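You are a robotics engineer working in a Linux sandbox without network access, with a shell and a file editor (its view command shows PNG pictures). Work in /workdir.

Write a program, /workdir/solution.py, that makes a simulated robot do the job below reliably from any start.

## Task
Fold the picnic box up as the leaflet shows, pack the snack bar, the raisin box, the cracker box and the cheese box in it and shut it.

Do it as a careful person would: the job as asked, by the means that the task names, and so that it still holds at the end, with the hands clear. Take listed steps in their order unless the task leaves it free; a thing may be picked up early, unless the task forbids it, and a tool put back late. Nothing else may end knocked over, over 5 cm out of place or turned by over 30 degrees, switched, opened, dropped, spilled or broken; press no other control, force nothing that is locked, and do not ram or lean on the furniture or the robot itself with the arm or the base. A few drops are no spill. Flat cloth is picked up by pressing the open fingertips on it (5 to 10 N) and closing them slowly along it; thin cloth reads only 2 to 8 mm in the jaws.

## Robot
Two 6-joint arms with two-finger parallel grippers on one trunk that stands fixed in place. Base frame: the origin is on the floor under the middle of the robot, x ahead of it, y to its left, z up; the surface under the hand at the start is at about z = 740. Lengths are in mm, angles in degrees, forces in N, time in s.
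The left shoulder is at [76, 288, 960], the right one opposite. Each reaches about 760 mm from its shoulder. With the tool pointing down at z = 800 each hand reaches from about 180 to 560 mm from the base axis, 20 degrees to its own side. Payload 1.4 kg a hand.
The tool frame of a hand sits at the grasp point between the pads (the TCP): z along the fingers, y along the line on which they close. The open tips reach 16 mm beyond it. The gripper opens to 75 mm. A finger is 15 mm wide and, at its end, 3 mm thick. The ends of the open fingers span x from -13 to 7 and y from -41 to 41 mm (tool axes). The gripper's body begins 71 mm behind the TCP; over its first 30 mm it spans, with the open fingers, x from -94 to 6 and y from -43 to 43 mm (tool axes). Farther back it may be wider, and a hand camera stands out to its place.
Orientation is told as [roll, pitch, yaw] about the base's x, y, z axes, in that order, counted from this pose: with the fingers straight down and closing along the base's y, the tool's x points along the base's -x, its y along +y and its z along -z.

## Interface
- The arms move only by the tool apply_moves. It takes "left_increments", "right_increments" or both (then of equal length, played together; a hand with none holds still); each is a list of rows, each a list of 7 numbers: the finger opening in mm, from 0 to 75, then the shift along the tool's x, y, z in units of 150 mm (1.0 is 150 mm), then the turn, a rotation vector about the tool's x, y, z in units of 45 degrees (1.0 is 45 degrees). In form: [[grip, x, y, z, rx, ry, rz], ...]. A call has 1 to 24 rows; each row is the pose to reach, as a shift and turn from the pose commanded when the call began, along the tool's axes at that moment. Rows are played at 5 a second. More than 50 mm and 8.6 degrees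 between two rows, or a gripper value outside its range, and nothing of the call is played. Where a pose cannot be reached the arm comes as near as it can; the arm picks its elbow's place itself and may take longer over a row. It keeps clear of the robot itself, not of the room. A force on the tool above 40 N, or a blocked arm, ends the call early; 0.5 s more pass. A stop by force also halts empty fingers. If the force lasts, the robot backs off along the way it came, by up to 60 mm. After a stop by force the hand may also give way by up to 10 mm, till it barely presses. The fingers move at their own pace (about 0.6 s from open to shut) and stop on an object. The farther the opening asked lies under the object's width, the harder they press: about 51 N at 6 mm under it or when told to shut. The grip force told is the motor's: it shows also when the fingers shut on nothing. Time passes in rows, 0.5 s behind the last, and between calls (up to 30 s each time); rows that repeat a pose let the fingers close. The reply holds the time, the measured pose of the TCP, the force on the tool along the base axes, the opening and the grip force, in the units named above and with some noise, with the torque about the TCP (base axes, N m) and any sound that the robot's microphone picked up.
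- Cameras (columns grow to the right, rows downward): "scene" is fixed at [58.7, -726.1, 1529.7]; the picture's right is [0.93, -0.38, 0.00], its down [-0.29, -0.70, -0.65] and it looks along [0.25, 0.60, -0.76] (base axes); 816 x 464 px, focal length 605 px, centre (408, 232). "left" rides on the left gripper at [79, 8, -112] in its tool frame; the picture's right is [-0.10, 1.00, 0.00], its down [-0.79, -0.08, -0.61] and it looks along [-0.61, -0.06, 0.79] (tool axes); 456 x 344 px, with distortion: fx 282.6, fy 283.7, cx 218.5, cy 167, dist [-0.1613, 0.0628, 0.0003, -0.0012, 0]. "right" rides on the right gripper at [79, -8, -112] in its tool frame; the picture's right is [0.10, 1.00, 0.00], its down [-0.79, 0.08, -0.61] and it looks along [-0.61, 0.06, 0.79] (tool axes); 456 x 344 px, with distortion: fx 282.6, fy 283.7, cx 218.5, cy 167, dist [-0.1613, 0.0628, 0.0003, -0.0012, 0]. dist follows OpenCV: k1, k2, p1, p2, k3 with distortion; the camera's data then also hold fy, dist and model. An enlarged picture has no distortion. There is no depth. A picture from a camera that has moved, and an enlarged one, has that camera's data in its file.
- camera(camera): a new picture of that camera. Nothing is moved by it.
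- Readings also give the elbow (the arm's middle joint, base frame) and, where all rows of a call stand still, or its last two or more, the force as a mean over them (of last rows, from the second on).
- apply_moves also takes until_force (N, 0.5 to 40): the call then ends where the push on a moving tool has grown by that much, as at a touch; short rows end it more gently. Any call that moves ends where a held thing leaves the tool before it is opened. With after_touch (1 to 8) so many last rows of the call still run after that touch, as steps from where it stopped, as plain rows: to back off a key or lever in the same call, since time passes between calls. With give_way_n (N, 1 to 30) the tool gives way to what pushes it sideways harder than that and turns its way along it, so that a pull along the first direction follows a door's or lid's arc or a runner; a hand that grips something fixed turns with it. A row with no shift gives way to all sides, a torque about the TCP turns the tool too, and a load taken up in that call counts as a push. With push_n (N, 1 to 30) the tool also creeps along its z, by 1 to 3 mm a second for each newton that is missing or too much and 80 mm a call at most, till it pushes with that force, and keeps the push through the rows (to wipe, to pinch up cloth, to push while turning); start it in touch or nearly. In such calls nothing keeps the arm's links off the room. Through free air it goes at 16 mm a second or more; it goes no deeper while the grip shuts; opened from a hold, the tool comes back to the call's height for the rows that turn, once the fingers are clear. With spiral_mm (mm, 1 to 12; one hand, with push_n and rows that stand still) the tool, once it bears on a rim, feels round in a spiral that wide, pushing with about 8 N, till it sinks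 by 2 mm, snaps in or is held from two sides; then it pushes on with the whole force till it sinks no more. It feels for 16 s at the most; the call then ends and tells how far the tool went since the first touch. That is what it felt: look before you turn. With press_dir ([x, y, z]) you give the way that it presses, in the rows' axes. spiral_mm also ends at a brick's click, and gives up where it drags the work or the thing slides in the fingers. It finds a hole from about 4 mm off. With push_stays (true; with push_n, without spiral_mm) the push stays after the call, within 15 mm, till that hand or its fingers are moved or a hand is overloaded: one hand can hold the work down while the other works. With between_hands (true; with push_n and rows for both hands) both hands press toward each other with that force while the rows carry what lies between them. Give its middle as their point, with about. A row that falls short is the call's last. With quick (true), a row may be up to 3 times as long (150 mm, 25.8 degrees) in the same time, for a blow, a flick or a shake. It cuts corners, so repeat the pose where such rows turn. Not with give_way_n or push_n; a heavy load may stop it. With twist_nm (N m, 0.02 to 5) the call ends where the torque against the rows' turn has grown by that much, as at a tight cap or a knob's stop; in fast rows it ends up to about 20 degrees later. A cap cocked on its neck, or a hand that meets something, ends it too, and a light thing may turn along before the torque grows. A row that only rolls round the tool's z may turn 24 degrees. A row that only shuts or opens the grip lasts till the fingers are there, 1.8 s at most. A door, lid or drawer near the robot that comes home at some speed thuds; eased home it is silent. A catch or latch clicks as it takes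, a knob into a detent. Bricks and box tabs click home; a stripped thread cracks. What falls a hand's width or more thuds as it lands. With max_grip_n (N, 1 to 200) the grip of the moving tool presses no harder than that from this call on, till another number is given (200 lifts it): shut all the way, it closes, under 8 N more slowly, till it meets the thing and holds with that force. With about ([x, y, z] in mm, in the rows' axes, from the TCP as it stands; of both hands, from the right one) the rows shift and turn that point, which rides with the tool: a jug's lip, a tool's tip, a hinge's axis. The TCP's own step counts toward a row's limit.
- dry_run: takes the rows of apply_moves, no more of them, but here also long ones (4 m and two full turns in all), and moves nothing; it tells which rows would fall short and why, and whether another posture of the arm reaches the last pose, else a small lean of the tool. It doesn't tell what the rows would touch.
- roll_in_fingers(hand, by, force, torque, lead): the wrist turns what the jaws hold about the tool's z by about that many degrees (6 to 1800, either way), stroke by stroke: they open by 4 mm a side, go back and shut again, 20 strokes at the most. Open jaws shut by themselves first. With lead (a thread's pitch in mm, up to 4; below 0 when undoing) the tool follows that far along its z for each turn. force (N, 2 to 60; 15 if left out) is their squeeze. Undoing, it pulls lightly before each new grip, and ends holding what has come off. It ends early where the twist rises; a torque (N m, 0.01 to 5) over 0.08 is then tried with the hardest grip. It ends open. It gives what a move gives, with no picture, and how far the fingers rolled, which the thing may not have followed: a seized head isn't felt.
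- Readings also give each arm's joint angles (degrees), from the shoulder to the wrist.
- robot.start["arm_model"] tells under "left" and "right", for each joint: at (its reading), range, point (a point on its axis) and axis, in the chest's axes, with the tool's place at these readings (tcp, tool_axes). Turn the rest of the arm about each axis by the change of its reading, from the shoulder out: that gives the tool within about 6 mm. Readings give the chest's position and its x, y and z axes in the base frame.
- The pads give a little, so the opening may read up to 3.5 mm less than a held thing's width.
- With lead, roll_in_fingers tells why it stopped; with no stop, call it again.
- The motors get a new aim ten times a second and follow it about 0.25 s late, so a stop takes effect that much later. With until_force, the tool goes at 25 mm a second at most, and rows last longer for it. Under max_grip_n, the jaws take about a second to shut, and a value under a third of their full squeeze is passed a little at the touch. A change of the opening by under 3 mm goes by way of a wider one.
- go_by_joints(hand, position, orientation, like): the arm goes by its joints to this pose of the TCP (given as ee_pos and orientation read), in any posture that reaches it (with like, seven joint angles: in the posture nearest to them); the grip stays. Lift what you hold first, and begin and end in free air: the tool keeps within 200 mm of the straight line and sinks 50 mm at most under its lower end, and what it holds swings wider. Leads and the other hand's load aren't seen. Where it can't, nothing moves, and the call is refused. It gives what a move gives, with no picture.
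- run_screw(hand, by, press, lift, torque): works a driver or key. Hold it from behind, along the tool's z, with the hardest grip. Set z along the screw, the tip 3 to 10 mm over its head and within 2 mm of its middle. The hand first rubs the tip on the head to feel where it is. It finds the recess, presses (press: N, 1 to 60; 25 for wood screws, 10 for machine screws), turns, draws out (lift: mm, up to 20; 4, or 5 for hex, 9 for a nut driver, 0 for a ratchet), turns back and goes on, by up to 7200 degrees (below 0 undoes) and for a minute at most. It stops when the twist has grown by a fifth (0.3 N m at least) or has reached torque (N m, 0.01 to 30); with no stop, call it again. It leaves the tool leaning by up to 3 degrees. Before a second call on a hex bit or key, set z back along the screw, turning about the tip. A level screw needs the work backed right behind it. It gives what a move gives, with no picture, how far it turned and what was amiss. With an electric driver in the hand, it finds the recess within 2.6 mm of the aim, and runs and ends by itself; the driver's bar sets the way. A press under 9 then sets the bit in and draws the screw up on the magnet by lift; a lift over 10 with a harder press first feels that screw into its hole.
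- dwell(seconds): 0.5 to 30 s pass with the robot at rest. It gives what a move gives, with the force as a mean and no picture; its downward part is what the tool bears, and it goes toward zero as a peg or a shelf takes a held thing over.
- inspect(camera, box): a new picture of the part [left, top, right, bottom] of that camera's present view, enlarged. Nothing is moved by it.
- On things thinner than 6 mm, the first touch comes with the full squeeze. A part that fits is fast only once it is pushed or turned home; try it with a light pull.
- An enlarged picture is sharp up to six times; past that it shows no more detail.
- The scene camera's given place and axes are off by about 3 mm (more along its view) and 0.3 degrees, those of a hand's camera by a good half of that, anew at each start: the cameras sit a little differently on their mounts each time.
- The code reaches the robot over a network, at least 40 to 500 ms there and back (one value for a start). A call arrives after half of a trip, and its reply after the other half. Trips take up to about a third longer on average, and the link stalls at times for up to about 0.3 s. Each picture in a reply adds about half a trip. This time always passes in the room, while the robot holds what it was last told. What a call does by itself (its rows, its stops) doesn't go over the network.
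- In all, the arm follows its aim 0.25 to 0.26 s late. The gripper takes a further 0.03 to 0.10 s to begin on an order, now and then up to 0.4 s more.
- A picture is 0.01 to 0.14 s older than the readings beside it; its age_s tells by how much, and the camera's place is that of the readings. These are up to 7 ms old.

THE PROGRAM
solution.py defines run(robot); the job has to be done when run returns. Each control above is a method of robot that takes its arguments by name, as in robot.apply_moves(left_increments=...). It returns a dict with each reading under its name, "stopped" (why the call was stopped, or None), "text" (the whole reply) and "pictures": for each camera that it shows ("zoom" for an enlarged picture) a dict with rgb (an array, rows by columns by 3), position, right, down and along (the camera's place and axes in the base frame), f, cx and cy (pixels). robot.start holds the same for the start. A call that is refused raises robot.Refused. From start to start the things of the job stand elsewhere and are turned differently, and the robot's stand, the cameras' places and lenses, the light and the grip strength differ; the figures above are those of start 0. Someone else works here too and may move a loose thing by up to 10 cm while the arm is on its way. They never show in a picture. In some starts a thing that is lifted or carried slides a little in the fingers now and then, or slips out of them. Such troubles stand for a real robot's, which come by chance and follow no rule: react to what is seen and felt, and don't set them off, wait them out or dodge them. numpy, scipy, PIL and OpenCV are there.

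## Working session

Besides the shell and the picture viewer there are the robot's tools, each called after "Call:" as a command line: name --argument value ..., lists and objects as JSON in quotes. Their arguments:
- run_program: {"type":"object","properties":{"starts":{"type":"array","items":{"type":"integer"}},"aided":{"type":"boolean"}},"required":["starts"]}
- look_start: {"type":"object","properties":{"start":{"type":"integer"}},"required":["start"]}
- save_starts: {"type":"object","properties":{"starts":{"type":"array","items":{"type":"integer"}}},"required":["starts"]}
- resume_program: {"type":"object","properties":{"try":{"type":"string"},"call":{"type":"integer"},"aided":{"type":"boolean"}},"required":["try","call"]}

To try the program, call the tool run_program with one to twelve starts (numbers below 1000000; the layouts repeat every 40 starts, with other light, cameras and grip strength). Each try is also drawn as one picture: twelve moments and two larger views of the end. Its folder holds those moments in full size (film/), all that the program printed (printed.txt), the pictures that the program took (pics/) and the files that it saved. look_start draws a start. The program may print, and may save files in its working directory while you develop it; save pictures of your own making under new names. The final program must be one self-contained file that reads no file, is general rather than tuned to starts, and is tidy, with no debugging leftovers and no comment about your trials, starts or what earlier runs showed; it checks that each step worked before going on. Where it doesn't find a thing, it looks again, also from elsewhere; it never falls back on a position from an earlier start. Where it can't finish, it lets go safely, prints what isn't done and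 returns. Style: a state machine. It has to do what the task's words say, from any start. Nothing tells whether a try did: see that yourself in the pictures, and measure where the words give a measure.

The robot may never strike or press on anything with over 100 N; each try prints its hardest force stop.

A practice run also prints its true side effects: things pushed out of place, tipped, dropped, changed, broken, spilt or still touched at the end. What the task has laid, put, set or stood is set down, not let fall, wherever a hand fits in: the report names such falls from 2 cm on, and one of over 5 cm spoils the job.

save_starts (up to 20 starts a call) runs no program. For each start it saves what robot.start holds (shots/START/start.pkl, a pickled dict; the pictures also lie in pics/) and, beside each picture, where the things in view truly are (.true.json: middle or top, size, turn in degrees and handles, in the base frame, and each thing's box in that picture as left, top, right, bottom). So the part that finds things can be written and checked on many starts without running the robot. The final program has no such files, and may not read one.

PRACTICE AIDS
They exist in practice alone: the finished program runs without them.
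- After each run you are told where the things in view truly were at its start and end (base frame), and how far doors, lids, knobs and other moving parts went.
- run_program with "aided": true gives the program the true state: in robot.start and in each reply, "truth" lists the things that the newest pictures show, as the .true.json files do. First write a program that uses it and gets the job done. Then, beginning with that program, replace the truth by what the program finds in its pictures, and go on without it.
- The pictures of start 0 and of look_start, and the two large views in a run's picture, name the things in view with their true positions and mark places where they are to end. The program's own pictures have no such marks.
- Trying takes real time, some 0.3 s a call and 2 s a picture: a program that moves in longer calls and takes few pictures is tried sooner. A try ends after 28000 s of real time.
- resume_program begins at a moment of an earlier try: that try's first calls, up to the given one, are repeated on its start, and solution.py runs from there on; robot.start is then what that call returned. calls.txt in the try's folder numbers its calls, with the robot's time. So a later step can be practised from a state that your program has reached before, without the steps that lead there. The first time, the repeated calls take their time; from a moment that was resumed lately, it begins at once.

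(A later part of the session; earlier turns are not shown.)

```bash
cd /workdir && sed -n 286,525p src/job.py
```

```text
        """Slide the box over the table with a fingertip of each hand pressed on it."""
        def between(k):
            return Box(*(vec(self.box.x, self.box.y, self.box.yaw) * (1 - k) + vec(x, y, yaw) * k), self.box.folds)

        def pose(hand, place, k, z):
            return self.hold_pose(hand, (*place[:2], 0, 10, place[2]), z, between(k))

        for slack in (1, 1, 1.3, 1.6, 2):
            if np.hypot(self.box.x - x, self.box.y - y) < near * slack and abs(self.box.yaw - yaw) < near * slack / 3.5:
                return
            chosen = {hand: next((p for p in places if all(self.fits(hand, pose(hand, p, k, 0), between(k)) for k in (0, 1))), None) for hand in self.hands}
            if None in chosen.values():
                raise Trouble("the box is out of reach")
            self.travel({hand: pose(hand, p, 0, 14) for hand, p in chosen.items()})
            self.move({hand: [pose(hand, p, 0, -1), pushing(pose(hand, p, 0, -1), -10 * EZ)] for hand, p in chosen.items()}, 4)
            self.note("pressed")
            pull = {hand: pose(hand, p, 1, 0).p - pose(hand, p, 0, 0).p for hand, p in chosen.items()}
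            push = {hand: 11 * pull[hand] / (np.linalg.norm(pull[hand]) + 5) - np.clip(20 - 0.7 * self.force(hand)[2], 3, 14) * EZ for hand in chosen}
            self.move({hand: [pushing(pose(hand, p, k, -1), push[hand]) for k in np.linspace(0, 1, 5)]
                       for hand, p in chosen.items()}, 7)
            self.note("slid")
            self.let_go(*self.hands)
            self.box = between(1)
            self.locate()
        raise Trouble("the box does not slide")

    def locate(self, *folds):
        """Look at the box from both sides."""
        goals = {}
        for hand in self.hands:
            poses = [self.view_pose(hand, self.box.x + u, self.box.y + hand.side * v, 15, front, 100, 300)
                     for u, v, front in ((-30, 110, 0), (-50, 130, 8), (-50, 150, 18), (-20, 200, 0))]
            goals[hand] = max(poses, key=lambda pose: min(45, *self.room(hand, self.reach(hand, pose, 999), 75)[1:3] - (0, 10)))
        self.travel(goals)
        views = [self.look(hand) for hand in self.hands]
        self.box = search_box(views, self.box, 130, 36)[0]
        self.measure(views, *folds)

    def square_up(self):
        self.worker = self.hands[int(self.box.yaw < 0)]
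        self.slide(np.clip(self.box.x + 15, 300, 345), -40 * self.worker.side, 18 * self.worker.side, ((0, 140, 0), (45, 140, 0), (-30, 140, 10), (100, 135, 0), (-40, 120, 25), (170, 110, 0)))
        return "raise_back"

    # ---- folding

    def edge_pose(self, hand, end, lift, gap=0.0, z=0.0, push=0.0, down=0.0):
        """One finger pad beside the free edge of a back ear (end 1) or front ear (end -1) that is lifted by so much."""
        point = self.box.at(end * 91, hand.side * (105 + np.sqrt(62.2 ** 2 - lift ** 2) + gap), lift + z + 0.3)
        pose = tip_at(point, tool_axes(self.box, hand.side, 4), 66.0, self.box.way(0, hand.side, 0))
        return pushing(pose, self.box.way(0, -hand.side * push, -lift / 62.2 * push - down))

    def pry(self, hand, end):
        """Lift the edge of a flat ear by the friction of one finger pad, far enough for it to stay off the table."""
        def at(*args):
            return self.edge_pose(hand, end, *args)

        self.move({hand: [at(0, 18, 30), at(0, 8, 7)]}, 10)
        self.true_up(hand)
        self.touch(hand, at(0, 8))
        self.move({hand: [at(0, 8, 0, 0, 4), at(0, 0, 0, 7, 5), at(0, 0, 0, 7, 5), at(0, 0, 0, 10, 14), at(0, 0, 0, 10, 14)]}, 3)
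        self.note("pry in")
        self.move({hand: [at(0, 0, 0, 10, down) for down in (11, 8, 5, 2)] + [at(z, 0, 0, 10) for z in np.linspace(2.5, 48, 19)]})
        self.note("pry top")
        self.move({hand: [at(48), at(48, 20), at(42, 28)]}, 9)

    def pry_up(self, hand, end, place):
        ear = hand.name + (" back ear" if end > 0 else " front ear")
        self.hold(self.other(hand), place, self.edge_pose(hand, end, 0, 18, 35))
        self.measure([self.look(hand)])
        for _ in range(4):
            self.pry(hand, end)
            self.box.folds[ear] = 18
            self.measure([self.look(hand)], ear)
            if self.box.folds[ear] > 12:
                return
        raise Trouble("the %s does not come off the table" % ear)

    def twist_pose(self, hand, end, angle, fold, lift=0.0, box=None):
        """The fingers on an ear of the back wall (end 1) or the front wall (end -1), with wall and ear at these angles."""
        box = box or self.box
        slant, radius, out = (28, 38, 39) if end > 0 else (35, 42, 35)
        radial, along, _ = ear_axes(box, hand.side, end, angle, fold)
        R = axes(-cos(slant) * along - sin(slant) * radial, -end * radial)
        return tip_at(box.at(end * 66.5, hand.side * 105, BOARD / 2 + lift) + radius * radial + out * along, R)

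    def pinch_ear(self, hand, end):
        """Get one finger under a pried ear, and take the ear between the pads."""
        self.twisted = (0, 55 if end > 0 else 42, 0)
        pose = self.twist_pose(hand, end, *self.twisted)
        tip = self.box.local(pose.p + pose.R @ vec(-1.5, 0, 16))

        def lower_finger(out, z, grip):
            return tip_at(self.box.at(tip[0], tip[1] + hand.side * out, z), pose.R, grip, -EZ)

        self.travel({hand: lower_finger(62, 26, 70)})
        self.move({hand: [lower_finger(56, 8, 70)]}, 8)
        self.true_up(hand)
        self.move({hand: [lower_finger(20, 7, 70), lower_finger(10, 14, 45), lower_finger(3, tip[2] - 3, 16), pose._replace(grip=8)]}, 8)
        self.note("astride")
        self.set_grip(hand, 0)
        self.note("pinched", self.reading[hand.name + "_opening"])

    def twist(self, hand, end, stops, push=0.0):
        """Turn a wall by its ear through stops: the wall's angle, the ear's angle, the box's lift and, if it is to move, its pose."""
        path, last = [], np.r_[self.twisted, self.box.x, self.box.y, self.box.yaw]
        for stop in stops:
            stop = np.r_[stop, last[len(stop):]]
            for row in np.linspace(last, stop, int(abs(stop[0] - last[0]) / 9) + 2)[1:]:
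                box = Box(*row[3:], self.box.folds)
                path.append(pushing(self.twist_pose(hand, end, *row[:3], box), push * box.way(-end * sin(row[0]), 0, cos(row[0]))))
            last = stop
        wall = "back" if end > 0 else "front"
        box.folds.update({wall: last[0], "%s %s ear" % (hand.name, wall): last[1]})
        self.box, self.twisted = box, last[:3]
        self.move({hand: path}, 12, 5)
        self.note("twist", last[0], self.reading[hand.name + "_opening"], self.reading[hand.name + "_wrist_torque"])

    def thumb_pose(self, hand, angle, clear=0.0, force=0.0):
        """The shut fingers on the outside of the back wall, which is folded far over."""
        radial, normal = self.box.way(cos(angle), 0, sin(angle)), self.box.way(sin(angle), 0, -cos(angle))
        point = self.box.at(66.5, hand.side * 50, BOARD / 2) + 50 * radial + (4 + clear) * normal
        return pushing(tip_at(point, tool_axes(self.box, hand.side, 25, 0, 90)), -force * unit(normal + EZ))

    def leave_ear(self, hand):
        pose = hand.pose()._replace(grip=30)
        self.set_grip(hand, 30)
        self.move({hand: [shifted(pose, -45 * pose.R[:, 2]), shifted(pose, -45 * pose.R[:, 2] + 30 * EZ)]})
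        self.note("left")

    def raise_back(self):
        self.pry_up(self.worker, 1, (0, 30, 60, 20, 0))
        return "crease_back"

    def crease_back(self):
        hand, holder, s = self.worker, self.other(self.worker), self.worker.side
        self.pinch_ear(hand, 1)
        self.twist(hand, 1, ((40, 46, 0), (62, 30, 0)), push=3)
        self.let_go(holder)
        self.travel({holder: self.rest_pose(holder)})
        self.twist(hand, 1, ((84, 5, 13, 362, -47 * s, 17 * s), (96, -6, 13, 370, -50 * s, 16 * s), (120, -25, 0, 395, -62 * s, 20 * s),
                             (135, -32, 0, 410, -70 * s, 22 * s), (148, -38, 0)))
        self.travel({holder: self.thumb_pose(holder, 148, 22)})
        self.move({holder: [self.thumb_pose(holder, 148), self.thumb_pose(holder, 152, 0, 10)]}, 7)
        self.note("thumb")
        self.move({holder: [self.thumb_pose(holder, 156, 0, 18)], hand: [self.twist_pose(hand, 1, 158, -42)]})
        self.wait(5)
        self.note("creased")
        self.move({holder: [self.thumb_pose(holder, 150), self.thumb_pose(holder, 148, 30)], hand: [self.twist_pose(hand, 1, 148, -38)] * 2}, 10)
        self.travel({holder: self.rest_pose(holder)})
        self.twist(hand, 1, ((110, -17, 2, 428, -25 * s, 22 * s), (90, -14, 6, 440, 0, 22 * s)))
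        self.leave_ear(hand)
        self.worker = holder
        self.locate("back", hand.name + " back ear")
        return "raise_front"

    def raise_front(self):
        self.slide(435, 0, -20 * self.worker.side, ((0, 140, 0), (-25, 140, 0), (-25, 140, 12), (-40, 140, 20)), 26)
        self.pry_up(self.worker, -1, (12, 60, 0, 30, 14))
        return "crease_front"

    def crease_front(self):
        hand, holder = self.worker, self.other(self.worker)
        self.pinch_ear(hand, -1)
        self.twist(hand, -1, ((40, 36, 0), (90, -4, 0), (115, -17, 0), (130, -22, 0)), push=3)
        self.wait(4)
        self.twist(hand, -1, ((76, -6, 0),))
        self.let_go(holder)
        self.travel({holder: self.rest_pose(holder)})
        self.twist(hand, -1, ((76, -6, 3, 415, 0, 0),))
        self.leave_ear(hand)
        self.locate("front", "back", hand.name + " front ear")
        self.front_rest = self.box.folds["front"]
        return "first_ears"

    def rim_pose(self, hand, angle, grip=0.0, lift=0.0, down=0.0):
        """The fingers astride the top of the front wall, with that wall at this angle."""
        radial, outward = self.box.way(-cos(angle), 0, sin(angle)), self.box.way(0, hand.side, 0)
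        R = axes(-cos(28) * radial - sin(28) * outward, outward)
        return pushing(tip_at(self.box.at(-66.5, hand.side * 58, BOARD / 2 + lift) + 38 * radial, R, grip), -down * EZ)

    def take_rim(self, hand, beside):
        """Hold the box by its front wall, while the other hand goes to a pose beside it."""
        pose = self.rim_pose(hand, self.box.folds["front"], 36)
        self.travel({hand: shifted(pose, -48 * pose.R[:, 2]), self.other(hand): beside})
        self.true_up(hand)
        self.move({hand: [pose]}, 12)
        self.set_grip(hand, 0)
        felt = self.felt_pose(hand)
        self.rim_at = self.box.local(felt.p + 16 * felt.R[:, 2])[1]
        self.box.folds["front"] = max(84, self.box.folds["front"])
        self.move({hand: [self.rim_pose(hand, self.box.folds["front"], down=10)]})
        self.note("rim", self.reading[hand.name + "_opening"])

    def follow_rim(self, hand):
        """Bring the box's pose up to date from the hand that holds its front wall."""
        felt, told = self.felt_pose(hand), self.rim_pose(hand, self.box.folds["front"])
        turn = felt.R[:, 1] * np.sign(felt.R[:, 1] @ self.box.way(1, 0, 0))
        box = Box(self.box.x, self.box.y, np.degrees(np.arctan2(turn[1], turn[0])), self.box.folds)
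        grasp = self.box.local(told.p + 16 * told.R[:, 2])
        box.x, box.y = (felt.p + 16 * felt.R[:, 2] - box.way(grasp[0], self.rim_at, 0))[:2]
        self.note("follow", vec(box.x, box.y, box.yaw))
        self.box = box

    def leave_rim(self, hand):
        pose = self.rim_pose(hand, self.front_rest)
        self.box.folds["front"] = self.front_rest
        self.move({hand: [pose]})
        self.set_grip(hand, 30)
        self.move({hand: [shifted(pose, -48 * pose.R[:, 2])._replace(grip=30)]})

    def ear_pose(self, hand, end, angle, force=0.0, clear=0.0):
        """The shut fingers behind an ear of the upright back wall (end 1) or front wall (end -1), with that ear at this angle."""
        lean = blend(angle, ((0, 55, 28, 88), (60, 50, 26, 84), (150, 47, 28, 75))) if end > 0 else blend(angle, ((0, 25, 0, 145), (40, 25, 3, 180), (90, 25, 12, 180)))
        R = tool_axes(self.box, hand.side, *lean)
        radial, along, normal = ear_axes(self.box, hand.side, end, self.box.folds["back" if end > 0 else "front"], angle)
        point = self.box.at(end * 66.5, hand.side * 105, BOARD / 2) + 36 * radial + 43 * along
        return pushing(tip_at(point - (bulge(R, normal, 13 if end > 0 else 19) + 1.5 + clear) * normal, R), force * normal)

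    def fold_ears(self, hand):
        self.worker = hand
        for end, name in ((-1, " front ear"), (1, " back ear")):
            first = self.ear_pose(hand, end, 0, 0, 10)
            beside = shifted(first, self.box.way(0, hand.side * 50, 25))
            if end < 0:
                self.take_rim(self.other(hand), beside)
            else:
                self.travel({hand: beside})
            self.move({hand: [first, self.ear_pose(hand, end, 0)]}, 14)
            for part in np.array_split(np.arange(8, 145, 8), 2):
                self.move({hand: [self.ear_pose(hand, end, a, min(a / 8, 3)) for a in part]})
                self.note("ear", part[-1])
            self.wait(3)
            self.note("creased")
            self.box.folds[hand.name + name] = 83
            last = self.ear_pose(hand, end, 70)
            self.move({hand: [self.ear_pose(hand, end, a) for a in (125, 105, 85, 70)] + [shifted(last, self.box.way(0, hand.side * 45, 35))]})
            self.note("ear in")

    def first_ears(self):
        self.fold_ears(self.hands[0])
```

```bash
cd /workdir && cat src/base.py src/model.py src/geo.py src/hand.py
```

```text
import re
from collections import Counter, namedtuple
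from contextlib import suppress

import cv2
import numpy as np
from scipy.spatial.transform import Rotation as Rot

DOWN = np.diag([-1.0, 1.0, -1.0])
HANDS = ("left", "right")
EX, EY, EZ = np.eye(3)
Pose = namedtuple("Pose", "p R grip push", defaults=[np.zeros(3)])


class Trouble(Exception):
    """A step did not work out."""


def require(condition, trouble):
    if not condition:
        raise Trouble(trouble)


def vec(*a):
    return np.array(a, float)


def cos(deg):
    return np.cos(np.radians(deg))


def sin(deg):
    return np.sin(np.radians(deg))


def unit(v):
    return np.asarray(v, float) / np.linalg.norm(v)


def rot(axis, deg):
    return cv2.Rodrigues(unit(axis) * np.radians(deg))[0]


def expm(w):
    return cv2.Rodrigues(np.asarray(w, float))[0]


def logm(R):
    return cv2.Rodrigues(R)[0].ravel()


def axes(z, x):
    """Tool axes with the fingers along z and the camera's side as near to x as can be."""
    z = unit(z)
    x = unit(x - z * (z @ np.asarray(x, float)))
    return np.column_stack([x, np.cross(z, x), z])


class Arm:
    """Kinematics of one arm, in the base frame."""

    def __init__(self, start, hand):
        m = start["arm_model"][hand]
        C, c = np.array(start["chest axes"]).T, np.array(start["chest position"])
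        use = [0, 1, 3, 4, 5, 6]
        self.q0 = np.array(m["at"])[use]
        self.lo, self.hi = (np.array(m["range"])[use] + (2, -2)).T
        self.point = np.array(m["point"])[use] @ C.T + c
        self.axis = np.array([unit(a) for a in np.array(m["axis"])[use] @ C.T])
        self.tcp = C @ m["tcp"] + c
        self.tool = Rot.from_matrix(C @ np.array(m["tool_axes"]).T).as_matrix()

    def chain(self, q):
        R, t, points, dirs = np.eye(3), np.zeros(3), [], []
        for p, a, d in zip(self.point, self.axis, np.radians(q - self.q0)):
            points.append(R @ p + t)
            dirs.append(R @ a)
            R = R @ expm(a * d)
            t = points[-1] - R @ p
        return R @ self.tcp + t, R @ self.tool, np.array(points), np.array(dirs)

    def solve(self, p, R, q=None):
        """Joint angles for a pose, and by how much they miss it (mm and degrees); at a joint's end the turn gives way."""
        q = self.q0.copy() if q is None else q.copy()
        for _ in range(40):
            p1, R1, points, dirs = self.chain(q)
            e = np.r_[p - p1, 40 * cv2.Rodrigues(R @ R1.T)[0].ravel()]
            J = np.vstack([np.cross(dirs, p1 - points).T, 40 * dirs.T])
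            d = np.linalg.solve(J.T @ J + 10 * np.eye(6), J.T @ e)
            J[:, ((q <= self.lo) & (d < 0)) | ((q >= self.hi) & (d > 0))] = 0
            d = np.degrees(np.linalg.solve(J.T @ J + 10 * np.eye(6), J.T @ e))
            if np.abs(d).max() < 0.01:
                break
            q = np.clip(q + d * min(1, 20 / np.abs(d).max()), self.lo, self.hi)
        return q, np.linalg.norm(e[:3]) + np.degrees(np.linalg.norm(e[3:]) / 40)


TABLE = 740.0
BOARD = 3.0


def blank():
    """The panels of the flat blank: name -> (parent, hinge point, outward direction, outline).

    The box frame has u from the front wall to the lid and v to the left, from the middle of the floor."""
    def both_ways(half):
        return half + [(u, -v) for u, v in half[::-1]]

    ear = [(70, 105), (127.2, 105), (124.6, 142), (111.4, 167.2), (70, 167.2)]
    wing = [(132, 96.5), (253.3, 96.5), (234, 151), (187, 151), (164, 138), (145, 123), (134.6, 108)]
    panels = {
        "floor": (None, (0, 0), (1, 0), both_ways([(-66.5, 108.2), (66.5, 108.2)])),
        "front": ("floor", (-66.5, 0), (-1, 0), both_ways([(-129, 105), (-66.5, 105)])),
        "back": ("floor", (66.5, 0), (1, 0), both_ways([(66.5, 105), (129.5, 105)])),
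        "lid": ("back", (129.5, 0), (1, 0), both_ways([(129.5, 96.5), (259, 96.5)])),
        "tuck": ("lid", (259, 0), (1, 0), both_ways([(259, 92.5), (297, 92.5), (307, 88), (314, 80), (316.4, 72)])),
    }
    for side, s in (("left", 1), ("right", -1)):
        for name, parent, v0, outline in (
            ("front ear", "front", 105, [(-u, v) for u, v in ear]),
            ("back ear", "back", 105, ear),
            ("wing", "lid", 96.5, wing),
            ("outer", "floor", 108.2, [(-68, 108.2), (68, 108.2), (68, 171.3), (-68, 171.3)]),
            ("top", side + " outer", 171.3, [(-63.5, 171.3), (63.5, 171.3), (63.5, 178.2), (-63.5, 178.2)]),
            ("inner", side + " top", 178.2, [(-63.4, 178.2), (63.4, 178.2), (60.7, 239), (-60.7, 239)]),
        ):
            panels[side + " " + name] = (parent, (0, s * v0), (0, s), [(u, s * v) for u, v in outline])
    out = {}
    for name, (parent, hinge, way, outline) in panels.items():
        outline = np.array(outline, float)
        if cv2.contourArea(outline.astype(np.float32), oriented=True) < 0:
            outline = outline[::-1]
        out[name] = (parent, vec(*hinge, BOARD / 2), vec(*way, 0), outline)
    return out


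PANELS = blank()
NAMES = list(PANELS)


def within(outline, uv, margin=0.0):
    """Which of these points lie in a convex outline, grown by the margin."""
    side = np.roll(outline, -1, 0) - outline
    normal = np.c_[side[:, 1], -side[:, 0]] / np.linalg.norm(side, axis=1)[:, None]
    return (uv @ normal.T - (outline * normal).sum(1) <= margin).all(1)


def outline_points():
    """Points along the panels' edges: panel number, place, outward normal, and whether the edge is a crease."""
    rows = []
    for i, name in enumerate(NAMES):
        outline = PANELS[name][3]
        for a, b in zip(outline, np.roll(outline, -1, 0)):
            n = max(1, round(np.linalg.norm(b - a) / 6))
            along = unit(b - a)
            rows += [(i, *(a + (b - a) * (k + 0.5) / n), along[1], -along[0]) for k in range(n)]
    rows = np.array(rows)
    u, v = np.abs(rows[:, 1:3]).T
    notch = (rows[:, 1] < -128) & (v < 13)
    tabs = (v > 238) & (u > 19) & (u < 51)
    rows = list(rows[~notch & ~tabs])
    rows += [(NAMES.index("front"), -129 + 10 * np.cos(a), 10 * np.sin(a), -np.cos(a), -np.sin(a)) for a in (-1, -0.5, 0, 0.5, 1)]
    rows = np.array(rows)
    crease = np.any([within(p[3], rows[:, 1:3] + 0.5 * rows[:, 3:5]) for p in PANELS.values()], 0)
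    return rows[:, 0].astype(int), rows[:, 1:3], rows[:, 3:5], crease


EDGE_PANEL, EDGE_AT, EDGE_NORMAL, EDGE_CREASE = outline_points()


class Box:
    """Where the box stands and how far each crease is folded, in degrees."""

    def __init__(self, x, y, yaw, folds=None):
        self.x, self.y, self.yaw = x, y, yaw
        self.folds = {**dict.fromkeys(NAMES, 0.0), **(folds or {})}

    def copy(self):
        return Box(self.x, self.y, self.yaw, self.folds)

    def way(self, u, v, z):
        return rot(EZ, self.yaw) @ vec(u, v, z)

    def at(self, u, v, z):
        return vec(self.x, self.y, TABLE) + self.way(u, v, z)

    def local(self, p):
        return (p - vec(self.x, self.y, TABLE)) @ rot(EZ, self.yaw)

    def folded(self, folds):
        return Box(self.x, self.y, self.yaw, {**self.folds, **folds})

    def on(self, name, u, v, z=BOARD / 2):
        """Where this point of the flat blank now is on its panel, and the panel's axes."""
        R, t = (part[NAMES.index(name)] for part in self.frames())
        return R @ vec(u, v, z) + t, R

    def frames(self):
        """For each panel the turn and shift that take its flat points to the base frame."""
        out = {None: (rot(EZ, self.yaw), vec(self.x, self.y, TABLE))}
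        for name, (parent, hinge, way, _) in PANELS.items():
            R, t = out[parent]
            fold = expm(vec(way[1], -way[0], 0) * np.radians(self.folds[name]))
            out[name] = (R @ fold, t + R @ (hinge - fold @ hinge))
        return np.array([out[n][0] for n in NAMES]), np.array([out[n][1] for n in NAMES])


def hand_points(hand, grip):
    """Balls (x, y, z, radius) that cover a gripper, in its tool frame."""
    out = [(-43, 0, z, 31) for z in (-110, -135, -160)]
    out += [(79, 8 if hand == "left" else -8, -112, 20), (45, 0, -115, 8), (15, 0, -118, 8), (-80, 0, -100, 18)]
    out += [(x, y, -80, 11) for x in (-84, -55, -28, -3) for y in (-35, 0, 35)]
    for s in (-1, 1):
        for x, y, z, r in ((-1, 1, 13, 3), (0, 2, 2, 4), (-13, 2, 2, 4), (-2, 5, -15, 6), (-29, 5, -15, 6), (-4, 9, -35, 9),
                           (-25, 9, -35, 9), (-45, 9, -35, 9), (-7, 14, -58, 12), (-35, 14, -58, 12), (-62, 14, -58, 12), (-88, 14, -62, 11)):
            out.append((x, s * (y + grip / 2), z, r))
    return np.array(out, float)


def arm_balls(arm, q, hand, grip, load):
    """Balls (x, y, z, radius) that cover a whole arm at these joint angles, and the load in its fingers."""
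    p, R, P, D = arm.chain(q)
    shoulder, elbow, wrist = P[1], P[2], P[3]
    along = unit(wrist - elbow)
    knee = elbow + 14 * along + 58 * np.cross(along, D[2])
    out = [np.r_[shoulder + (elbow - shoulder) * t, 36] for t in (0.2, 0.4, 0.6, 0.8)]
    out += [np.r_[elbow, 50], np.r_[knee, 45], np.r_[wrist, 44]]
    out += [np.r_[knee + (wrist - knee) * t, 35] for t in (0.2, 0.4, 0.6, 0.8)]
    centre = p + R @ vec(-43, 0, -167)
    out += [np.r_[P[4] + unit(P[4] - centre) * d, 35] for d in (0, 25)] + [np.r_[(wrist + P[4]) / 2, 36]]
    h = np.vstack([hand_points(hand, grip), load])
    return np.vstack([out, np.column_stack([h[:, :3] @ R.T + p, h[:, 3]])])


def gap(a, b):
    return (np.linalg.norm(a[:, None, :3] - b[None, :, :3], axis=2) - a[:, None, 3] - b[None, :, 3]).min()


def stand_gap(balls):
    """Distance of these balls from the robot's own platform and mast."""
    d = np.maximum(np.abs(balls[:, :3] - vec(35, 0, 835)) - vec(120, 445, 27), 0)
    mast = np.hypot(balls[:, 0] + 40, balls[:, 1]) - 45
    return (np.minimum(np.linalg.norm(d, axis=1), mast) - balls[:, 3]).min()


def card_gaps(balls, box):
    """Distance of these balls from each panel."""
    out = []
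    for R, t, name in zip(*box.frames(), NAMES):
        outline, c = PANELS[name][3], (balls[:, :3] - t) @ R
        side = np.roll(outline, -1, 0) - outline
        normal = np.c_[side[:, 1], -side[:, 0]] / np.linalg.norm(side, axis=1)[:, None]
        beside = np.maximum((c[:, :2] @ normal.T - (outline * normal).sum(1)).max(1), 0)
        out.append((np.hypot(beside, np.maximum(np.abs(c[:, 2] - BOARD / 2) - BOARD / 2, 0)) - balls[:, 3]).min())
    return np.array(out)


def read_pose(reading, name):
    turn = Rot.from_euler("xyz", reading[name + "_orientation"], degrees=True).as_matrix()
    return np.array(reading[name + "_ee_pos"], float), turn @ DOWN


def find_tip(view, px):
    """The apex of a dark fingertip near this pixel, or None."""
    x, y = np.round(px).astype(int)
    patch = cv2.resize(view.light[y - 16:y + 20, x - 18:x + 18], None, fx=4, fy=4)
    finger, ground = np.percentile(patch[100:], 10), np.percentile(patch[:60], 25)
    if ground < 1.5 * finger + 5:
        return None
    labels = cv2.connectedComponents((patch < (finger + ground) / 2).astype(np.uint8))[1]
    mask = labels == np.bincount(labels[-1], minlength=2)[1:].argmax() + 1
    top = np.argmax(mask.sum(1) >= 12)
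    if not 4 <= top < 100 or mask[top + 12].sum() > 48:
        return None
    return vec(x - 18, y - 16) + (vec(np.nonzero(mask[top:top + 10])[1].mean(), top) - 1.5) / 4


class Hand:
    """One arm with its gripper and camera, and what is known of the errors of its readings.

    The errors are: offsets of the six joints, a shift of the base, the sag of three joints, and the camera's seat."""

    SPREAD = vec(0.7, 0.7, 0.7, 3, 3, 3, 15, 5, 4, 0.4, 0.5, 0.5, 1.5, 1.5, 1.5, 0.25, 0.25, 0.25)
    STIFFNESS = vec(220, 280, 180, 25, 17, 7)

    def __init__(self, start, name):
        self.name, self.side = name, 1 if name == "left" else -1
        self.arm = Arm(start, name)
        self.errors = np.zeros(len(self.SPREAD))
        self.aim = read_pose(start, name)
        self.q = self.arm.solve(*self.aim)[0]
        self.grip, self.goal, self.load = start[name + "_opening"], None, np.zeros((0, 4))
        view = View(start["pictures"][name])
        self.eye, self.eye_axes = (view.p - self.aim[0]) @ self.aim[1], view.R @ self.aim[1]
        self.cast = colour_cast(view.rgb)

    def true_pose(self, p, R, q, errors=None):
        """Where the tool truly is when it reads p and R, at the joint angles q."""
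        e = self.errors if errors is None else errors
        p0, R0, points, dirs = self.arm.chain(q)
        masses = np.array([(points[1] + points[2]) / 2, (points[2] + points[3]) / 2, points[4], p0 + R0 @ vec(-43, 0, -130)])
        share = vec(1.4, 1.0, 0.45, 0.9) * (np.arange(6)[:, None] < vec(2, 3, 4, 6))
        lever = share @ masses - share.sum(1)[:, None] * points
        torque = 0.0098 * (lever[:, 0] * dirs[:, 1] - lever[:, 1] * dirs[:, 0])
        dq = e[:6] + vec(0, 0, 0, 0.2, 0.15, 0.2) * np.tanh(torque / 0.05)
        dq[1:4] += (e[9:12] + vec(0.2, 1.2, 0.3)) * torque[1:4] / vec(8, 5, 1.5)
        p1, R1 = self.arm.chain(q + dq)[:2]
        return p + p1 - p0 + e[6:9], R1 @ R0.T @ R

    def command(self, p, R, q):
        """The pose to ask for so that the tool truly comes to p and R, its joint angles, and by how much they miss."""
        pc, Rc = p, R
        for _ in range(3):
            q, miss = self.arm.solve(pc, Rc, q)
            pt, Rt = self.true_pose(pc, Rc, q)
            pc, Rc = pc + p - pt, R @ Rt.T @ Rc
        return pc, Rot.from_matrix(Rc).as_matrix(), q, miss

    def pose(self):
        """The true pose that the hand is told to keep."""
        return self.goal or Pose(*self.true_pose(*self.aim, self.q), self.grip)

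    def increments(self, rows):
        """The robot's rows for these rows of (joint angles, opening), whose last becomes the hand's aim."""
        (p0, R0), self.goal, out = self.aim, None, []
        for self.q, self.grip in rows:
            self.aim = p, R = self.arm.chain(self.q)[:2]
            out.append(np.r_[np.clip(self.grip, 0, 75), (p - p0) @ R0 / 150, np.degrees(logm(R0.T @ R)) / 45].tolist())
        return out

    def strain(self, q, force):
        """By how much the joints must be told to go on for the fingertips to push with this force."""
        p, R, points, dirs = self.arm.chain(q)
        return np.degrees(np.cross(dirs, p + 16 * R[:, 2] - points) @ force / 1000 / self.STIFFNESS)

    def balls(self, q=None, grip=None):
        q = self.q if q is None else q
        balls = arm_balls(self.arm, q + self.errors[:6], self.name, self.grip if grip is None else grip, self.load)
        return balls + np.r_[self.errors[6:9] - 3 * EZ, 0]

    def reading_of(self, view):
        R = view.R.T @ self.eye_axes
        p = view.p - R @ self.eye
        return p, R, self.arm.solve(p, R, self.q)[0]

    def tip_pixels(self, view, errors):
        """Where the tips of the open fingers are to be seen."""
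        tips = np.array([(4.7, -39.85, 16), (4.7, 39.85, 16)])
        return view.project(tips, self.eye_axes @ expm(np.radians(errors[15:18])), self.eye + errors[12:15])[0]

    def tips_in(self, views):
        """Where the tips of the open fingers are seen, or None."""
        found = [[find_tip(view, px) for px in self.tip_pixels(view, 0 * self.errors)] for view in views]
        found = [pair for pair in found if all(px is not None for px in pair)]
        return np.median(found, 0) if len(found) > 1 else None

    def camera(self, reading, errors=None):
        """The true axes and place of the hand's camera at this reading."""
        e = self.errors if errors is None else errors
        p, R = self.true_pose(*reading, e)
        return self.eye_axes @ expm(np.radians(e[15:18])) @ R.T, p + R @ (self.eye + e[12:15])


def calibrate(sightings, hands, box):
    """Find both arms' errors and the box's pose from where the cameras saw themselves to be.

    A sighting is (hand or None for the scene camera, reading, view, shift and turn, weight).
    Gives the box, the scene camera's shift and turn, and the disagreement left in each sighting."""
    n = len(Hand.SPREAD)
    spread = np.r_[Hand.SPREAD, Hand.SPREAD, 4, 4, 4, 0.3, 0.3, 0.3, 30, 30, 10]
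    jitter = np.diag(vec(0.6, 0.6, 0.6, 0.2, 0.2, 0.2) ** 2)
    views = [[s[2] for s in sightings if s[0] is hand] for hand in hands]
    tips = [hand.tips_in(seen) for hand, seen in zip(hands, views)]
    roots = [np.linalg.cholesky(np.linalg.inv(np.linalg.inv(s[4]) + jitter)).T for s in sightings]

    def errors(x):
        turn, centre, out = rot(EZ, x[-1]), box.at(0, 0, 0), []
        for (hand, reading, view, moved, _), root in zip(sightings, roots):
            if hand is None:
                R, p = view.R @ expm(np.radians(x[2 * n + 3:2 * n + 6])).T, view.p + x[2 * n:2 * n + 3]
            else:
                R, p = hand.camera(reading, x[hands.index(hand) * n:][:n])
            R, p = R @ turn, centre + turn.T @ (p - centre - vec(x[-3], x[-2], 0))
            model = np.r_[p + 150 * R[2] - view.p - 150 * view.R[2], np.degrees(cv2.Rodrigues(R.T @ view.R)[0].ravel())]
            out.append(root @ (model - moved))
        for i, hand in enumerate(hands):
            if tips[i] is not None:
                out.append((hand.tip_pixels(views[i][0], x[i * n:][:n]) - tips[i]).ravel() / 0.7)
        return np.concatenate(out)

    x = np.zeros(len(spread))
    for soft in (50, 8, 3):
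        x = settle(errors, x, spread, soft, 2)[0]
    for i, hand in enumerate(hands):
        hand.errors = x[i * n:][:n]
    return Box(box.x + x[-3], box.y + x[-2], box.yaw + x[-1]), x[2 * n:2 * n + 6], np.abs(errors(x)[:6 * len(sightings)]).reshape(-1, 6).max(1)
```

```bash
cd /workdir && cat src/rig.py src/dev.py src/exp.py
```

```text
class Rig:
    """Moves the two hands and takes pictures, in true poses, and knows what is in the way."""

    MARGINS = vec(18, 14, 45, 60, 14, 10)

    def __init__(self, robot):
        self.robot, self.reading = robot, robot.start
        self.hands = [Hand(robot.start, name) for name in HANDS]
        self.scene_error = np.zeros(6)
        self.box, self.snacks = None, {}
        self.clicks = 0

    def other(self, hand):
        return self.hands[hand is self.hands[0]]

    def play(self, rows, **options):
        """Play rows of (joint angles, opening) for each hand. Card that slips from between the fingers is no reason to stop."""
        for _ in range(40):
            count = max(len(r) for r in rows.values())
            size = int(np.ceil(count / np.ceil(count / 24)))
            rows = {hand: r + r[-1:] * (count - len(r)) for hand, r in rows.items()}
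            self.reading = self.robot.apply_moves(**{hand.name + "_increments": hand.increments(r[:size]) for hand, r in rows.items()}, **options)
            self.clicks += str(self.reading.get("heard")).count("click")
            stopped = self.reading["stopped"] or ""
            if stopped or any("out of reach" in key for key in self.reading):
                still = {hand: (hand.q, hand.goal) for hand in self.hands if stopped and hand not in rows}
                for hand in [*rows, *still]:
                    self.take_reading(hand)
                row = re.search(r"row (\d+).*left the tool", stopped)
                if not row or any(len(hand.load) for hand in rows):
                    raise Trouble("a move was cut short: " + (stopped or "out of reach"))
                for hand, (q, goal) in still.items():
                    self.play({hand: self.joint_rows(hand, [(hand.q, hand.grip), (q, hand.grip)])})
                    hand.goal = goal
                row = min(int(row[1]), size) - 1
                rows = {hand: self.joint_rows(hand, [(hand.q, r[row][1]), r[row]]) + r[row + 1:] for hand, r in rows.items()}
            elif size == count:
                return
            else:
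                rows = {hand: r[size:] for hand, r in rows.items()}
        raise Trouble("a move does not come to its end")

    def take_reading(self, hand):
        hand.q = hand.arm.solve(*read_pose(self.reading, hand.name), hand.q)[0]
        hand.aim, hand.goal = hand.arm.chain(hand.q)[:2], None

    def joint_rows(self, hand, stops, step=44, turn=8.2):
        """Rows that lead by straight lines of the joints through these (joint angles, opening)."""
        rows = []
        for (q0, g0), (q1, g1) in zip(stops, stops[1:]):
            poses = [hand.arm.chain(q0 + (q1 - q0) * k)[:2] for k in np.linspace(0, 1, 5)]
            need = max(max(np.linalg.norm(b[0] - a[0]) / step, np.degrees(np.linalg.norm(logm(a[1].T @ b[1]))) / turn)
                       for a, b in zip(poses, poses[1:]))
            n = max(1, int(np.ceil(4 * need)))
            rows += [(q0 + (q1 - q0) * k / n, g0 + (g1 - g0) * k / n) for k in range(1, n + 1)]
        return rows

    def move(self, paths, step=20.0, turn=6.0, **options):
        """Lead each hand by straight lines through its poses, all in step."""
        stops = {hand: [(hand.q, hand.grip)] for hand in paths}
        legs = [list(zip([hand.pose()] + path, path)) for hand, path in paths.items()]
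        for pairs in zip(*legs):
            need = max(max(np.linalg.norm(b.p - a.p) / step, np.degrees(np.linalg.norm(logm(a.R.T @ b.R))) / turn,
                           np.linalg.norm((b.push - a.push) * vec(1, 1, 0.4)) / 2.5) for a, b in pairs)
            n = max(1, int(np.ceil(need - 0.01)))
            for hand, (a, b) in zip(paths, pairs):
                for k in np.arange(1, n + 1) / n:
                    q = hand.command(a.p + (b.p - a.p) * k, a.R @ expm(logm(a.R.T @ b.R) * k), stops[hand][-1][0])[2]
                    stops[hand].append((q + hand.strain(q, a.push + (b.push - a.push) * k), a.grip + (b.grip - a.grip) * k))
        self.play({hand: self.joint_rows(hand, s) for hand, s in stops.items()}, **options)
        for hand, path in paths.items():
            hand.goal = path[-1]

    def felt_pose(self, hand):
        """The true pose of the hand by its last reading."""
        return Pose(*hand.true_pose(*read_pose(self.reading, hand.name), hand.q), self.reading[hand.name + "_opening"])

    def force(self, hand):
        return np.array(self.reading[hand.name + "_wrist_force"])

    def lag(self, hand):
        """How far the hand is from where it is told to be."""
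        return read_pose(self.reading, hand.name)[0] - hand.aim[0]

    def true_up(self, hand):
        """In free air: make up for what the hand has fallen short of its command."""
        if np.linalg.norm(self.lag(hand)) > 3.5:
            goal = hand.q, hand.grip
            self.take_reading(hand)
            self.play({hand: self.joint_rows(hand, [(hand.q, hand.grip), goal])})

    def set_grip(self, hand, grip, **options):
        self.play({hand: [(hand.q, grip)] * 2}, **options)

    def wait(self, seconds):
        self.reading = self.robot.dwell(seconds=seconds)

    def room(self, hand, q, grip, others=None):
        """The arm's distances from table, box, stand, other arm and snacks, and how far its elbow is from straight."""
        balls = hand.balls(q, grip)
        out = np.r_[np.full(5, 500.0), q[2] - hand.arm.lo[2]]
        out[0] = (balls[:, 2] - balls[:, 3]).min() - TABLE
        out[2] = stand_gap(balls[4:])
        out[3] = gap(balls, self.other(hand).balls() if others is None else others)
        if self.box is not None:
            out[1] = card_gaps(balls[6:], self.box).min()
        if self.snacks:
            out[4] = gap(balls, np.vstack([snack.balls() for snack in self.snacks.values()]))
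        return out

    def reach(self, hand, pose, miss=1.5):
        """Joint angles for a pose, or None if the arm can't take it."""
        q, off = hand.command(pose.p, pose.R, hand.arm.q0)[2:]
        return q if off <= miss else None

    def plan(self, hand, pose):
        """Rows that take the hand through free air to a pose, or None."""
        here, start = hand.pose(), (hand.q, hand.grip)
        goal = (hand.command(pose.p, pose.R, hand.arm.q0)[2], pose.grip)
        others = self.other(hand).balls()
        least = np.minimum(self.MARGINS, np.minimum(self.room(hand, *start, others), self.room(hand, *goal, others)) - 2)

        def aside(a, shift):
            return hand.command(a.p + shift, a.R, hand.arm.q0)[2], a.grip

        def free(a, b):
            n = int(np.abs(b[0] - a[0]).max() / 2.5) + 2
            shares = sorted(np.arange(1, n + 1) / n, key=lambda k: abs(k - 0.5))
            return all((self.room(hand, a[0] + (b[0] - a[0]) * k, a[1] + (b[1] - a[1]) * k, others) >= least).all() for k in shares)

        shifts = [vec(x, hand.side * y, z) for x, y, z in ((0, 0, 45), (0, 45, 45), (0, 0, 100), (-50, 60, 80), (0, 130, 90), (-60, 0, 170), (0, 200, 160))]
        leave = [start] + [s for s in (aside(here, d) for d in shifts + [-70 * here.R[:, 2]]) if free(start, s)]
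        enter = [goal] + [s for s in (aside(pose, d) for d in shifts + [-70 * pose.R[:, 2]]) if free(s, goal)]
        home = (hand.command(*self.rest_pose(hand)[:2], hand.arm.q0)[2], pose.grip)
        ways = [[start, a] + via + [b, goal] for a in leave for b in enter for via in ([], [home])]
        for way in sorted(ways, key=lambda w: sum(np.abs(b[0] - a[0]).max() for a, b in zip(w, w[1:]))):
            if all(free(a, b) for a, b in zip(way[1:-2], way[2:-1])):
                return self.joint_rows(hand, way[:1] + [b for a, b in zip(way, way[1:]) if b is not a])
        return None

    def rest_pose(self, hand, grip=None):
        return Pose(vec(310, hand.side * 460, 900), axes(-EZ, vec(-1, hand.side * 0.3, 0)), hand.grip if grip is None else grip)

    def travel(self, goals, **options):
        """Take hands through free air to their poses: together if they keep clear of each other, else in turn."""
        plans = {hand: self.plan(hand, pose) for hand, pose in goals.items()}
        if len(plans) == 2:
            (a, rows_a), (b, rows_b) = plans.items()
            if not (rows_a and rows_b) or any(
                    gap(a.balls(*rows_a[min(i, len(rows_a) - 1)]), b.balls(*rows_b[min(i, len(rows_b) - 1)])) < self.MARGINS[3]
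                    for i in range(max(len(rows_a), len(rows_b)))):
                for hand in sorted(goals, key=lambda h: -gap(h.balls(self.reach(h, goals[h], 50)), self.other(h).balls())):
                    self.travel({hand: goals[hand]}, **options)
                return
        if not all(plans.values()):
            raise Trouble("no free way for the %s hand" % next(iter(plans)).name)
        self.play(plans, **options)

    def look(self, hand, true=True):
        """A picture of a hand's camera, or of the scene camera for None."""
        name = hand.name if hand else "scene"
        picture = self.robot.camera(camera=name)["pictures"][name]
        if hand is None:
            view = View(picture)
            if true:
                view.R, view.p = view.R @ expm(np.radians(self.scene_error[3:])).T, view.p + self.scene_error[:3]
            return view
        hand.cast = hand.cast or colour_cast(picture["rgb"])
        view = View(picture, hand.cast)
        if true:
            view.R, view.p = hand.camera(hand.reading_of(view))
        return view


# ---------------- development harness
import pickle, base64, zlib, time, sys
TN = {'front wall': 'front', 'back wall': 'back', 'lid': 'lid', 'tuck flap': 'tuck', 'lid flap': 'tuck'}
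for s_ in HANDS:
    TN.update({s_ + ' outer wall': s_ + ' outer', s_ + ' wall top': s_ + ' top', s_ + ' inner wall': s_ + ' inner', s_ + ' front ear': s_ + ' front ear', s_ + ' back ear': s_ + ' back ear', s_ + ' lid wing': s_ + ' wing'})
def short(n): return ''.join(w[0] for w in n.split()).upper() if ' ' in n else n[:2]
OUT = []
def print(*a):
    OUT.append(' '.join(map(str, a))); open('notes.txt', 'a').write(OUT[-1] + '\n')
class Counted:
    def __init__(s, robot, n): s.robot, s.n, s.start, s.Refused, s.log, s.truth = robot, n, robot.start, robot.Refused, [], robot.start.get('truth', []); s.known = {}
    def __getattr__(s, name):
        def call(**kw):
            r = getattr(s.robot, name)(**kw); s.n += 1; s.truth = r.get('truth', s.truth); s.known.update({t['name']: t for t in s.truth})
            s.log.append((s.n, name, {k: v for k, v in r.items() if k not in ('pictures', 'arm_model')}, [h.q.copy() for h in s.job.hands]))
            odd = [str(v)[:90] for k, v in r.items() if v and (k == 'stopped' or 'out of reach' in k or 'sound' in k or 'heard' in k)]
            if odd: print('   !', s.n, *odd)
            return r
        return call
def overlay(v, B, k=1):
    im = cv2.resize(v.rgb[:, :, ::-1], None, fx=k, fy=k, interpolation=cv2.INTER_CUBIC).copy(); Rs, ts = B.frames()
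    for i, n in enumerate(NAMES):
        o = PANELS[n][3]; P = np.vstack([np.linspace(a, b, 8) for a, b in zip(o, np.roll(o, -1, 0))]); px, ok = v.project(np.c_[P, np.full(len(P), 1.5)] @ Rs[i].T + ts[i])
        q = np.round(((px + .5) * k - .5) * 16).astype(np.int32)
        for j in range(len(q) - 1):
            if ok[j] and ok[j + 1]: cv2.line(im, tuple(map(int, q[j])), tuple(map(int, q[j + 1])), (0, 0, 255), 1, cv2.LINE_AA, 4)
    return im
class Dev(Job):
    def note(self, *words, views=(), box=None, found=None):
        R = self.robot; T = {t['name']: t for t in R.truth}; out = [R.n, *[round(float(w), 1) if isinstance(w, (float, np.floating)) else w.round(1).tolist() if isinstance(w, np.ndarray) else w for w in words]]
        if found is not None:
            for n, s in found.items():
                t = R.known.get(n); out.append(n[:4] + (' NONE' if s is None else ' %d %d' % (s.x, s.y) + ('L' if s.size[2] != SNACKS[n][2] else '') + (' (%.0f %.0f %.0f%s)' % (s.x - t['centre'][0], s.y - t['centre'][1], (s.yaw - t['yaw'] + 90) % 180 - 90, ' tilt' * (t['tilt'] > 3)) if t else '')))
            if found: pickle.dump(([(v.rgb, v.R, v.p, v.f, v.centre, v.dist) for v in views], vars(self.box), vars(self.box), list(R.known.values())), open('s%03d.pkl' % R.n, 'wb'))
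        elif box is not None:
            out = out[:3] + ['est', round(box.x, 1), round(box.y, 1), round(box.yaw, 1), {short(k): round(float(a)) for k, a in box.folds.items() if k in words[2]}, 'sd', [float(x) for x in words[2].values()], 'mis', round(float(misfit(views, box)), 3)]
            for i, v in enumerate(views): cv2.imwrite('z%03d%s.png' % (R.n, 'abcd'[i]), overlay(v, box))
            pickle.dump(([(v.rgb, v.R, v.p, v.f, v.centre, v.dist) for v in views], vars(self.box), vars(box), R.truth), open('m%03d.pkl' % R.n, 'wb'))
        elif self.box is not None:
            h = self.worker; p, Rm = h.true_pose(*read_pose(self.reading, h.name), h.q); g = h.pose()
            out += ['tip', self.box.local(p + Rm @ vec(-1.5, 0, 16)).round().astype(int).tolist(), 'd', ((p + 16 * Rm[:, 2] - g.p - 16 * g.R[:, 2]) @ rot(EZ, self.box.yaw)).round().astype(int).tolist(), 'a', int(np.degrees(np.linalg.norm(logm(Rm.T @ g.R)))), 'F', [int(x) for x in self.reading[h.name + '_wrist_force']], 'H', int(self.reading[self.other(h).name + '_wrist_force'][2])]
        if 'picnic box' in T:
            b = T['picnic box']; out += ['|', int(b['centre'][0]), int(b['centre'][1]), int(b['yaw'] + 90), *(['tilt', b['tilt']] if b['tilt'] else [])]
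            out += [' '.join('%s%d' % (short(TN.get(n[11:], n)), round(t['now'])) for n, t in T.items() if 'now' in t and abs(t['now']) > 1.9)]
        print(*out)
    def tab(self, hand, *w):
        T = {t['name'][11:]: t.get('now') for t in self.robot.truth}; o, t, i = (T.get(hand.name + n, 0) for n in (' outer wall', ' wall top', ' inner wall'))
        p = vec(108.2, 1.5) + 63.1 * vec(cos(o), sin(o)) + 6.9 * vec(cos(o + t), sin(o + t)) + 63.8 * vec(cos(o + t + i), sin(o + t + i))
        print(self.robot.n, 'tab', *w, o, t, i, p.round(1), 'open', self.reading[hand.name + '_opening'], self.reading[hand.name + '_finger_force'], [int(x) for x in self.reading[hand.name + '_wrist_force']])
    def zoom(self, w=110, at=(0, 0, 40)):
        px = View(self.scene_picture).project(self.box.at(*at)[None])[0][0]
        r = self.robot.inspect(camera='scene', box=[int(max(0, px[0] - w)), int(max(0, px[1] - w * .57)), int(min(816, px[0] + w)), int(min(464, px[1] + w * .57))])
        cv2.imwrite('z%03ds.png' % self.robot.n, r['pictures']['zoom']['rgb'][:, :, ::-1])
    def tipshot(self, hand):
        r = self.robot.inspect(camera=hand.name, box=[150, 75, 302, 189])
        cv2.imwrite('z%03dt.png' % self.robot.n, r['pictures']['zoom']['rgb'][:, :, ::-1])
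def pack(o):
    if isinstance(o, dict): return {k: pack(v) for k, v in o.items()}
    if isinstance(o, list): return [pack(v) for v in o]
    if isinstance(o, Pose): return ('POSE', tuple(o))
    if type(o).__name__ in ('Hand', 'Arm', 'Box', 'Snack'): return ('OBJ', type(o).__name__, pack(vars(o)))
    return o
def unpack(o):
    if isinstance(o, dict): return {k: unpack(v) for k, v in o.items()}
    if isinstance(o, list): return [unpack(v) for v in o]
    if isinstance(o, tuple) and len(o) == 2 and isinstance(o[0], str) and o[0] == 'POSE': return Pose(*o[1])
    if isinstance(o, tuple) and len(o) == 3 and isinstance(o[0], str) and o[0] == 'OBJ':
        x = object.__new__(globals()[o[1]]); vars(x).update(unpack(o[2])); return x
    return o
def run(robot):
    if SNAP:
        n, state, d = pickle.loads(zlib.decompress(base64.b64decode(SNAP))); job = object.__new__(Dev); vars(job).update(unpack(d))
        job.robot = Counted(robot, n); job.worker = job.hands[job.worker]; state = FIRST or state
    else:
        job = Dev(Counted(robot, 0)); state = 'survey'; job.scene_picture = dict(robot.start['pictures']['scene'], rgb=np.zeros((464, 816, 3), np.uint8))
    job.robot.job = job; vars(job).setdefault('parked', []); vars(job).setdefault('packed', [])
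    for h in job.hands: vars(h).setdefault('goal', None); vars(h).setdefault('load', np.zeros((0, 4)))
    try:
        while True:
            d = {k: v for k, v in vars(job).items() if k != 'robot'}; d['worker'] = job.hands.index(job.worker); d['reading'] = {k: v for k, v in job.reading.items() if k not in ('pictures', 'truth', 'text')}
            open('snap_%s_%d.txt' % (state, job.robot.n), 'w').write(base64.b64encode(zlib.compress(pickle.dumps((job.robot.n, state, pack(d))))).decode())
            print('==', state, job.robot.n, 't', job.reading.get('time_s'))
            if state in ('done', LAST): break
            state = getattr(job, state)()
    except Trouble as e:
        job.note('trouble'); print('TROUBLE', e)
    finally:
        sys.stdout.write('\n'.join(OUT[-TAIL:]) + '\n')
        pickle.dump(job.robot.log, open('log.pkl', 'wb'))
def exp(self):
    hand = self.worker
    for part in np.array_split(np.arange(6, 115, 6), 6):
        self.move({hand: [self.roll_pose(hand, a) for a in part]})
        self.note("roll", part[-1])
    self.wait(2)
    self.note("held")
    return "done"
Dev.exp = exp
```

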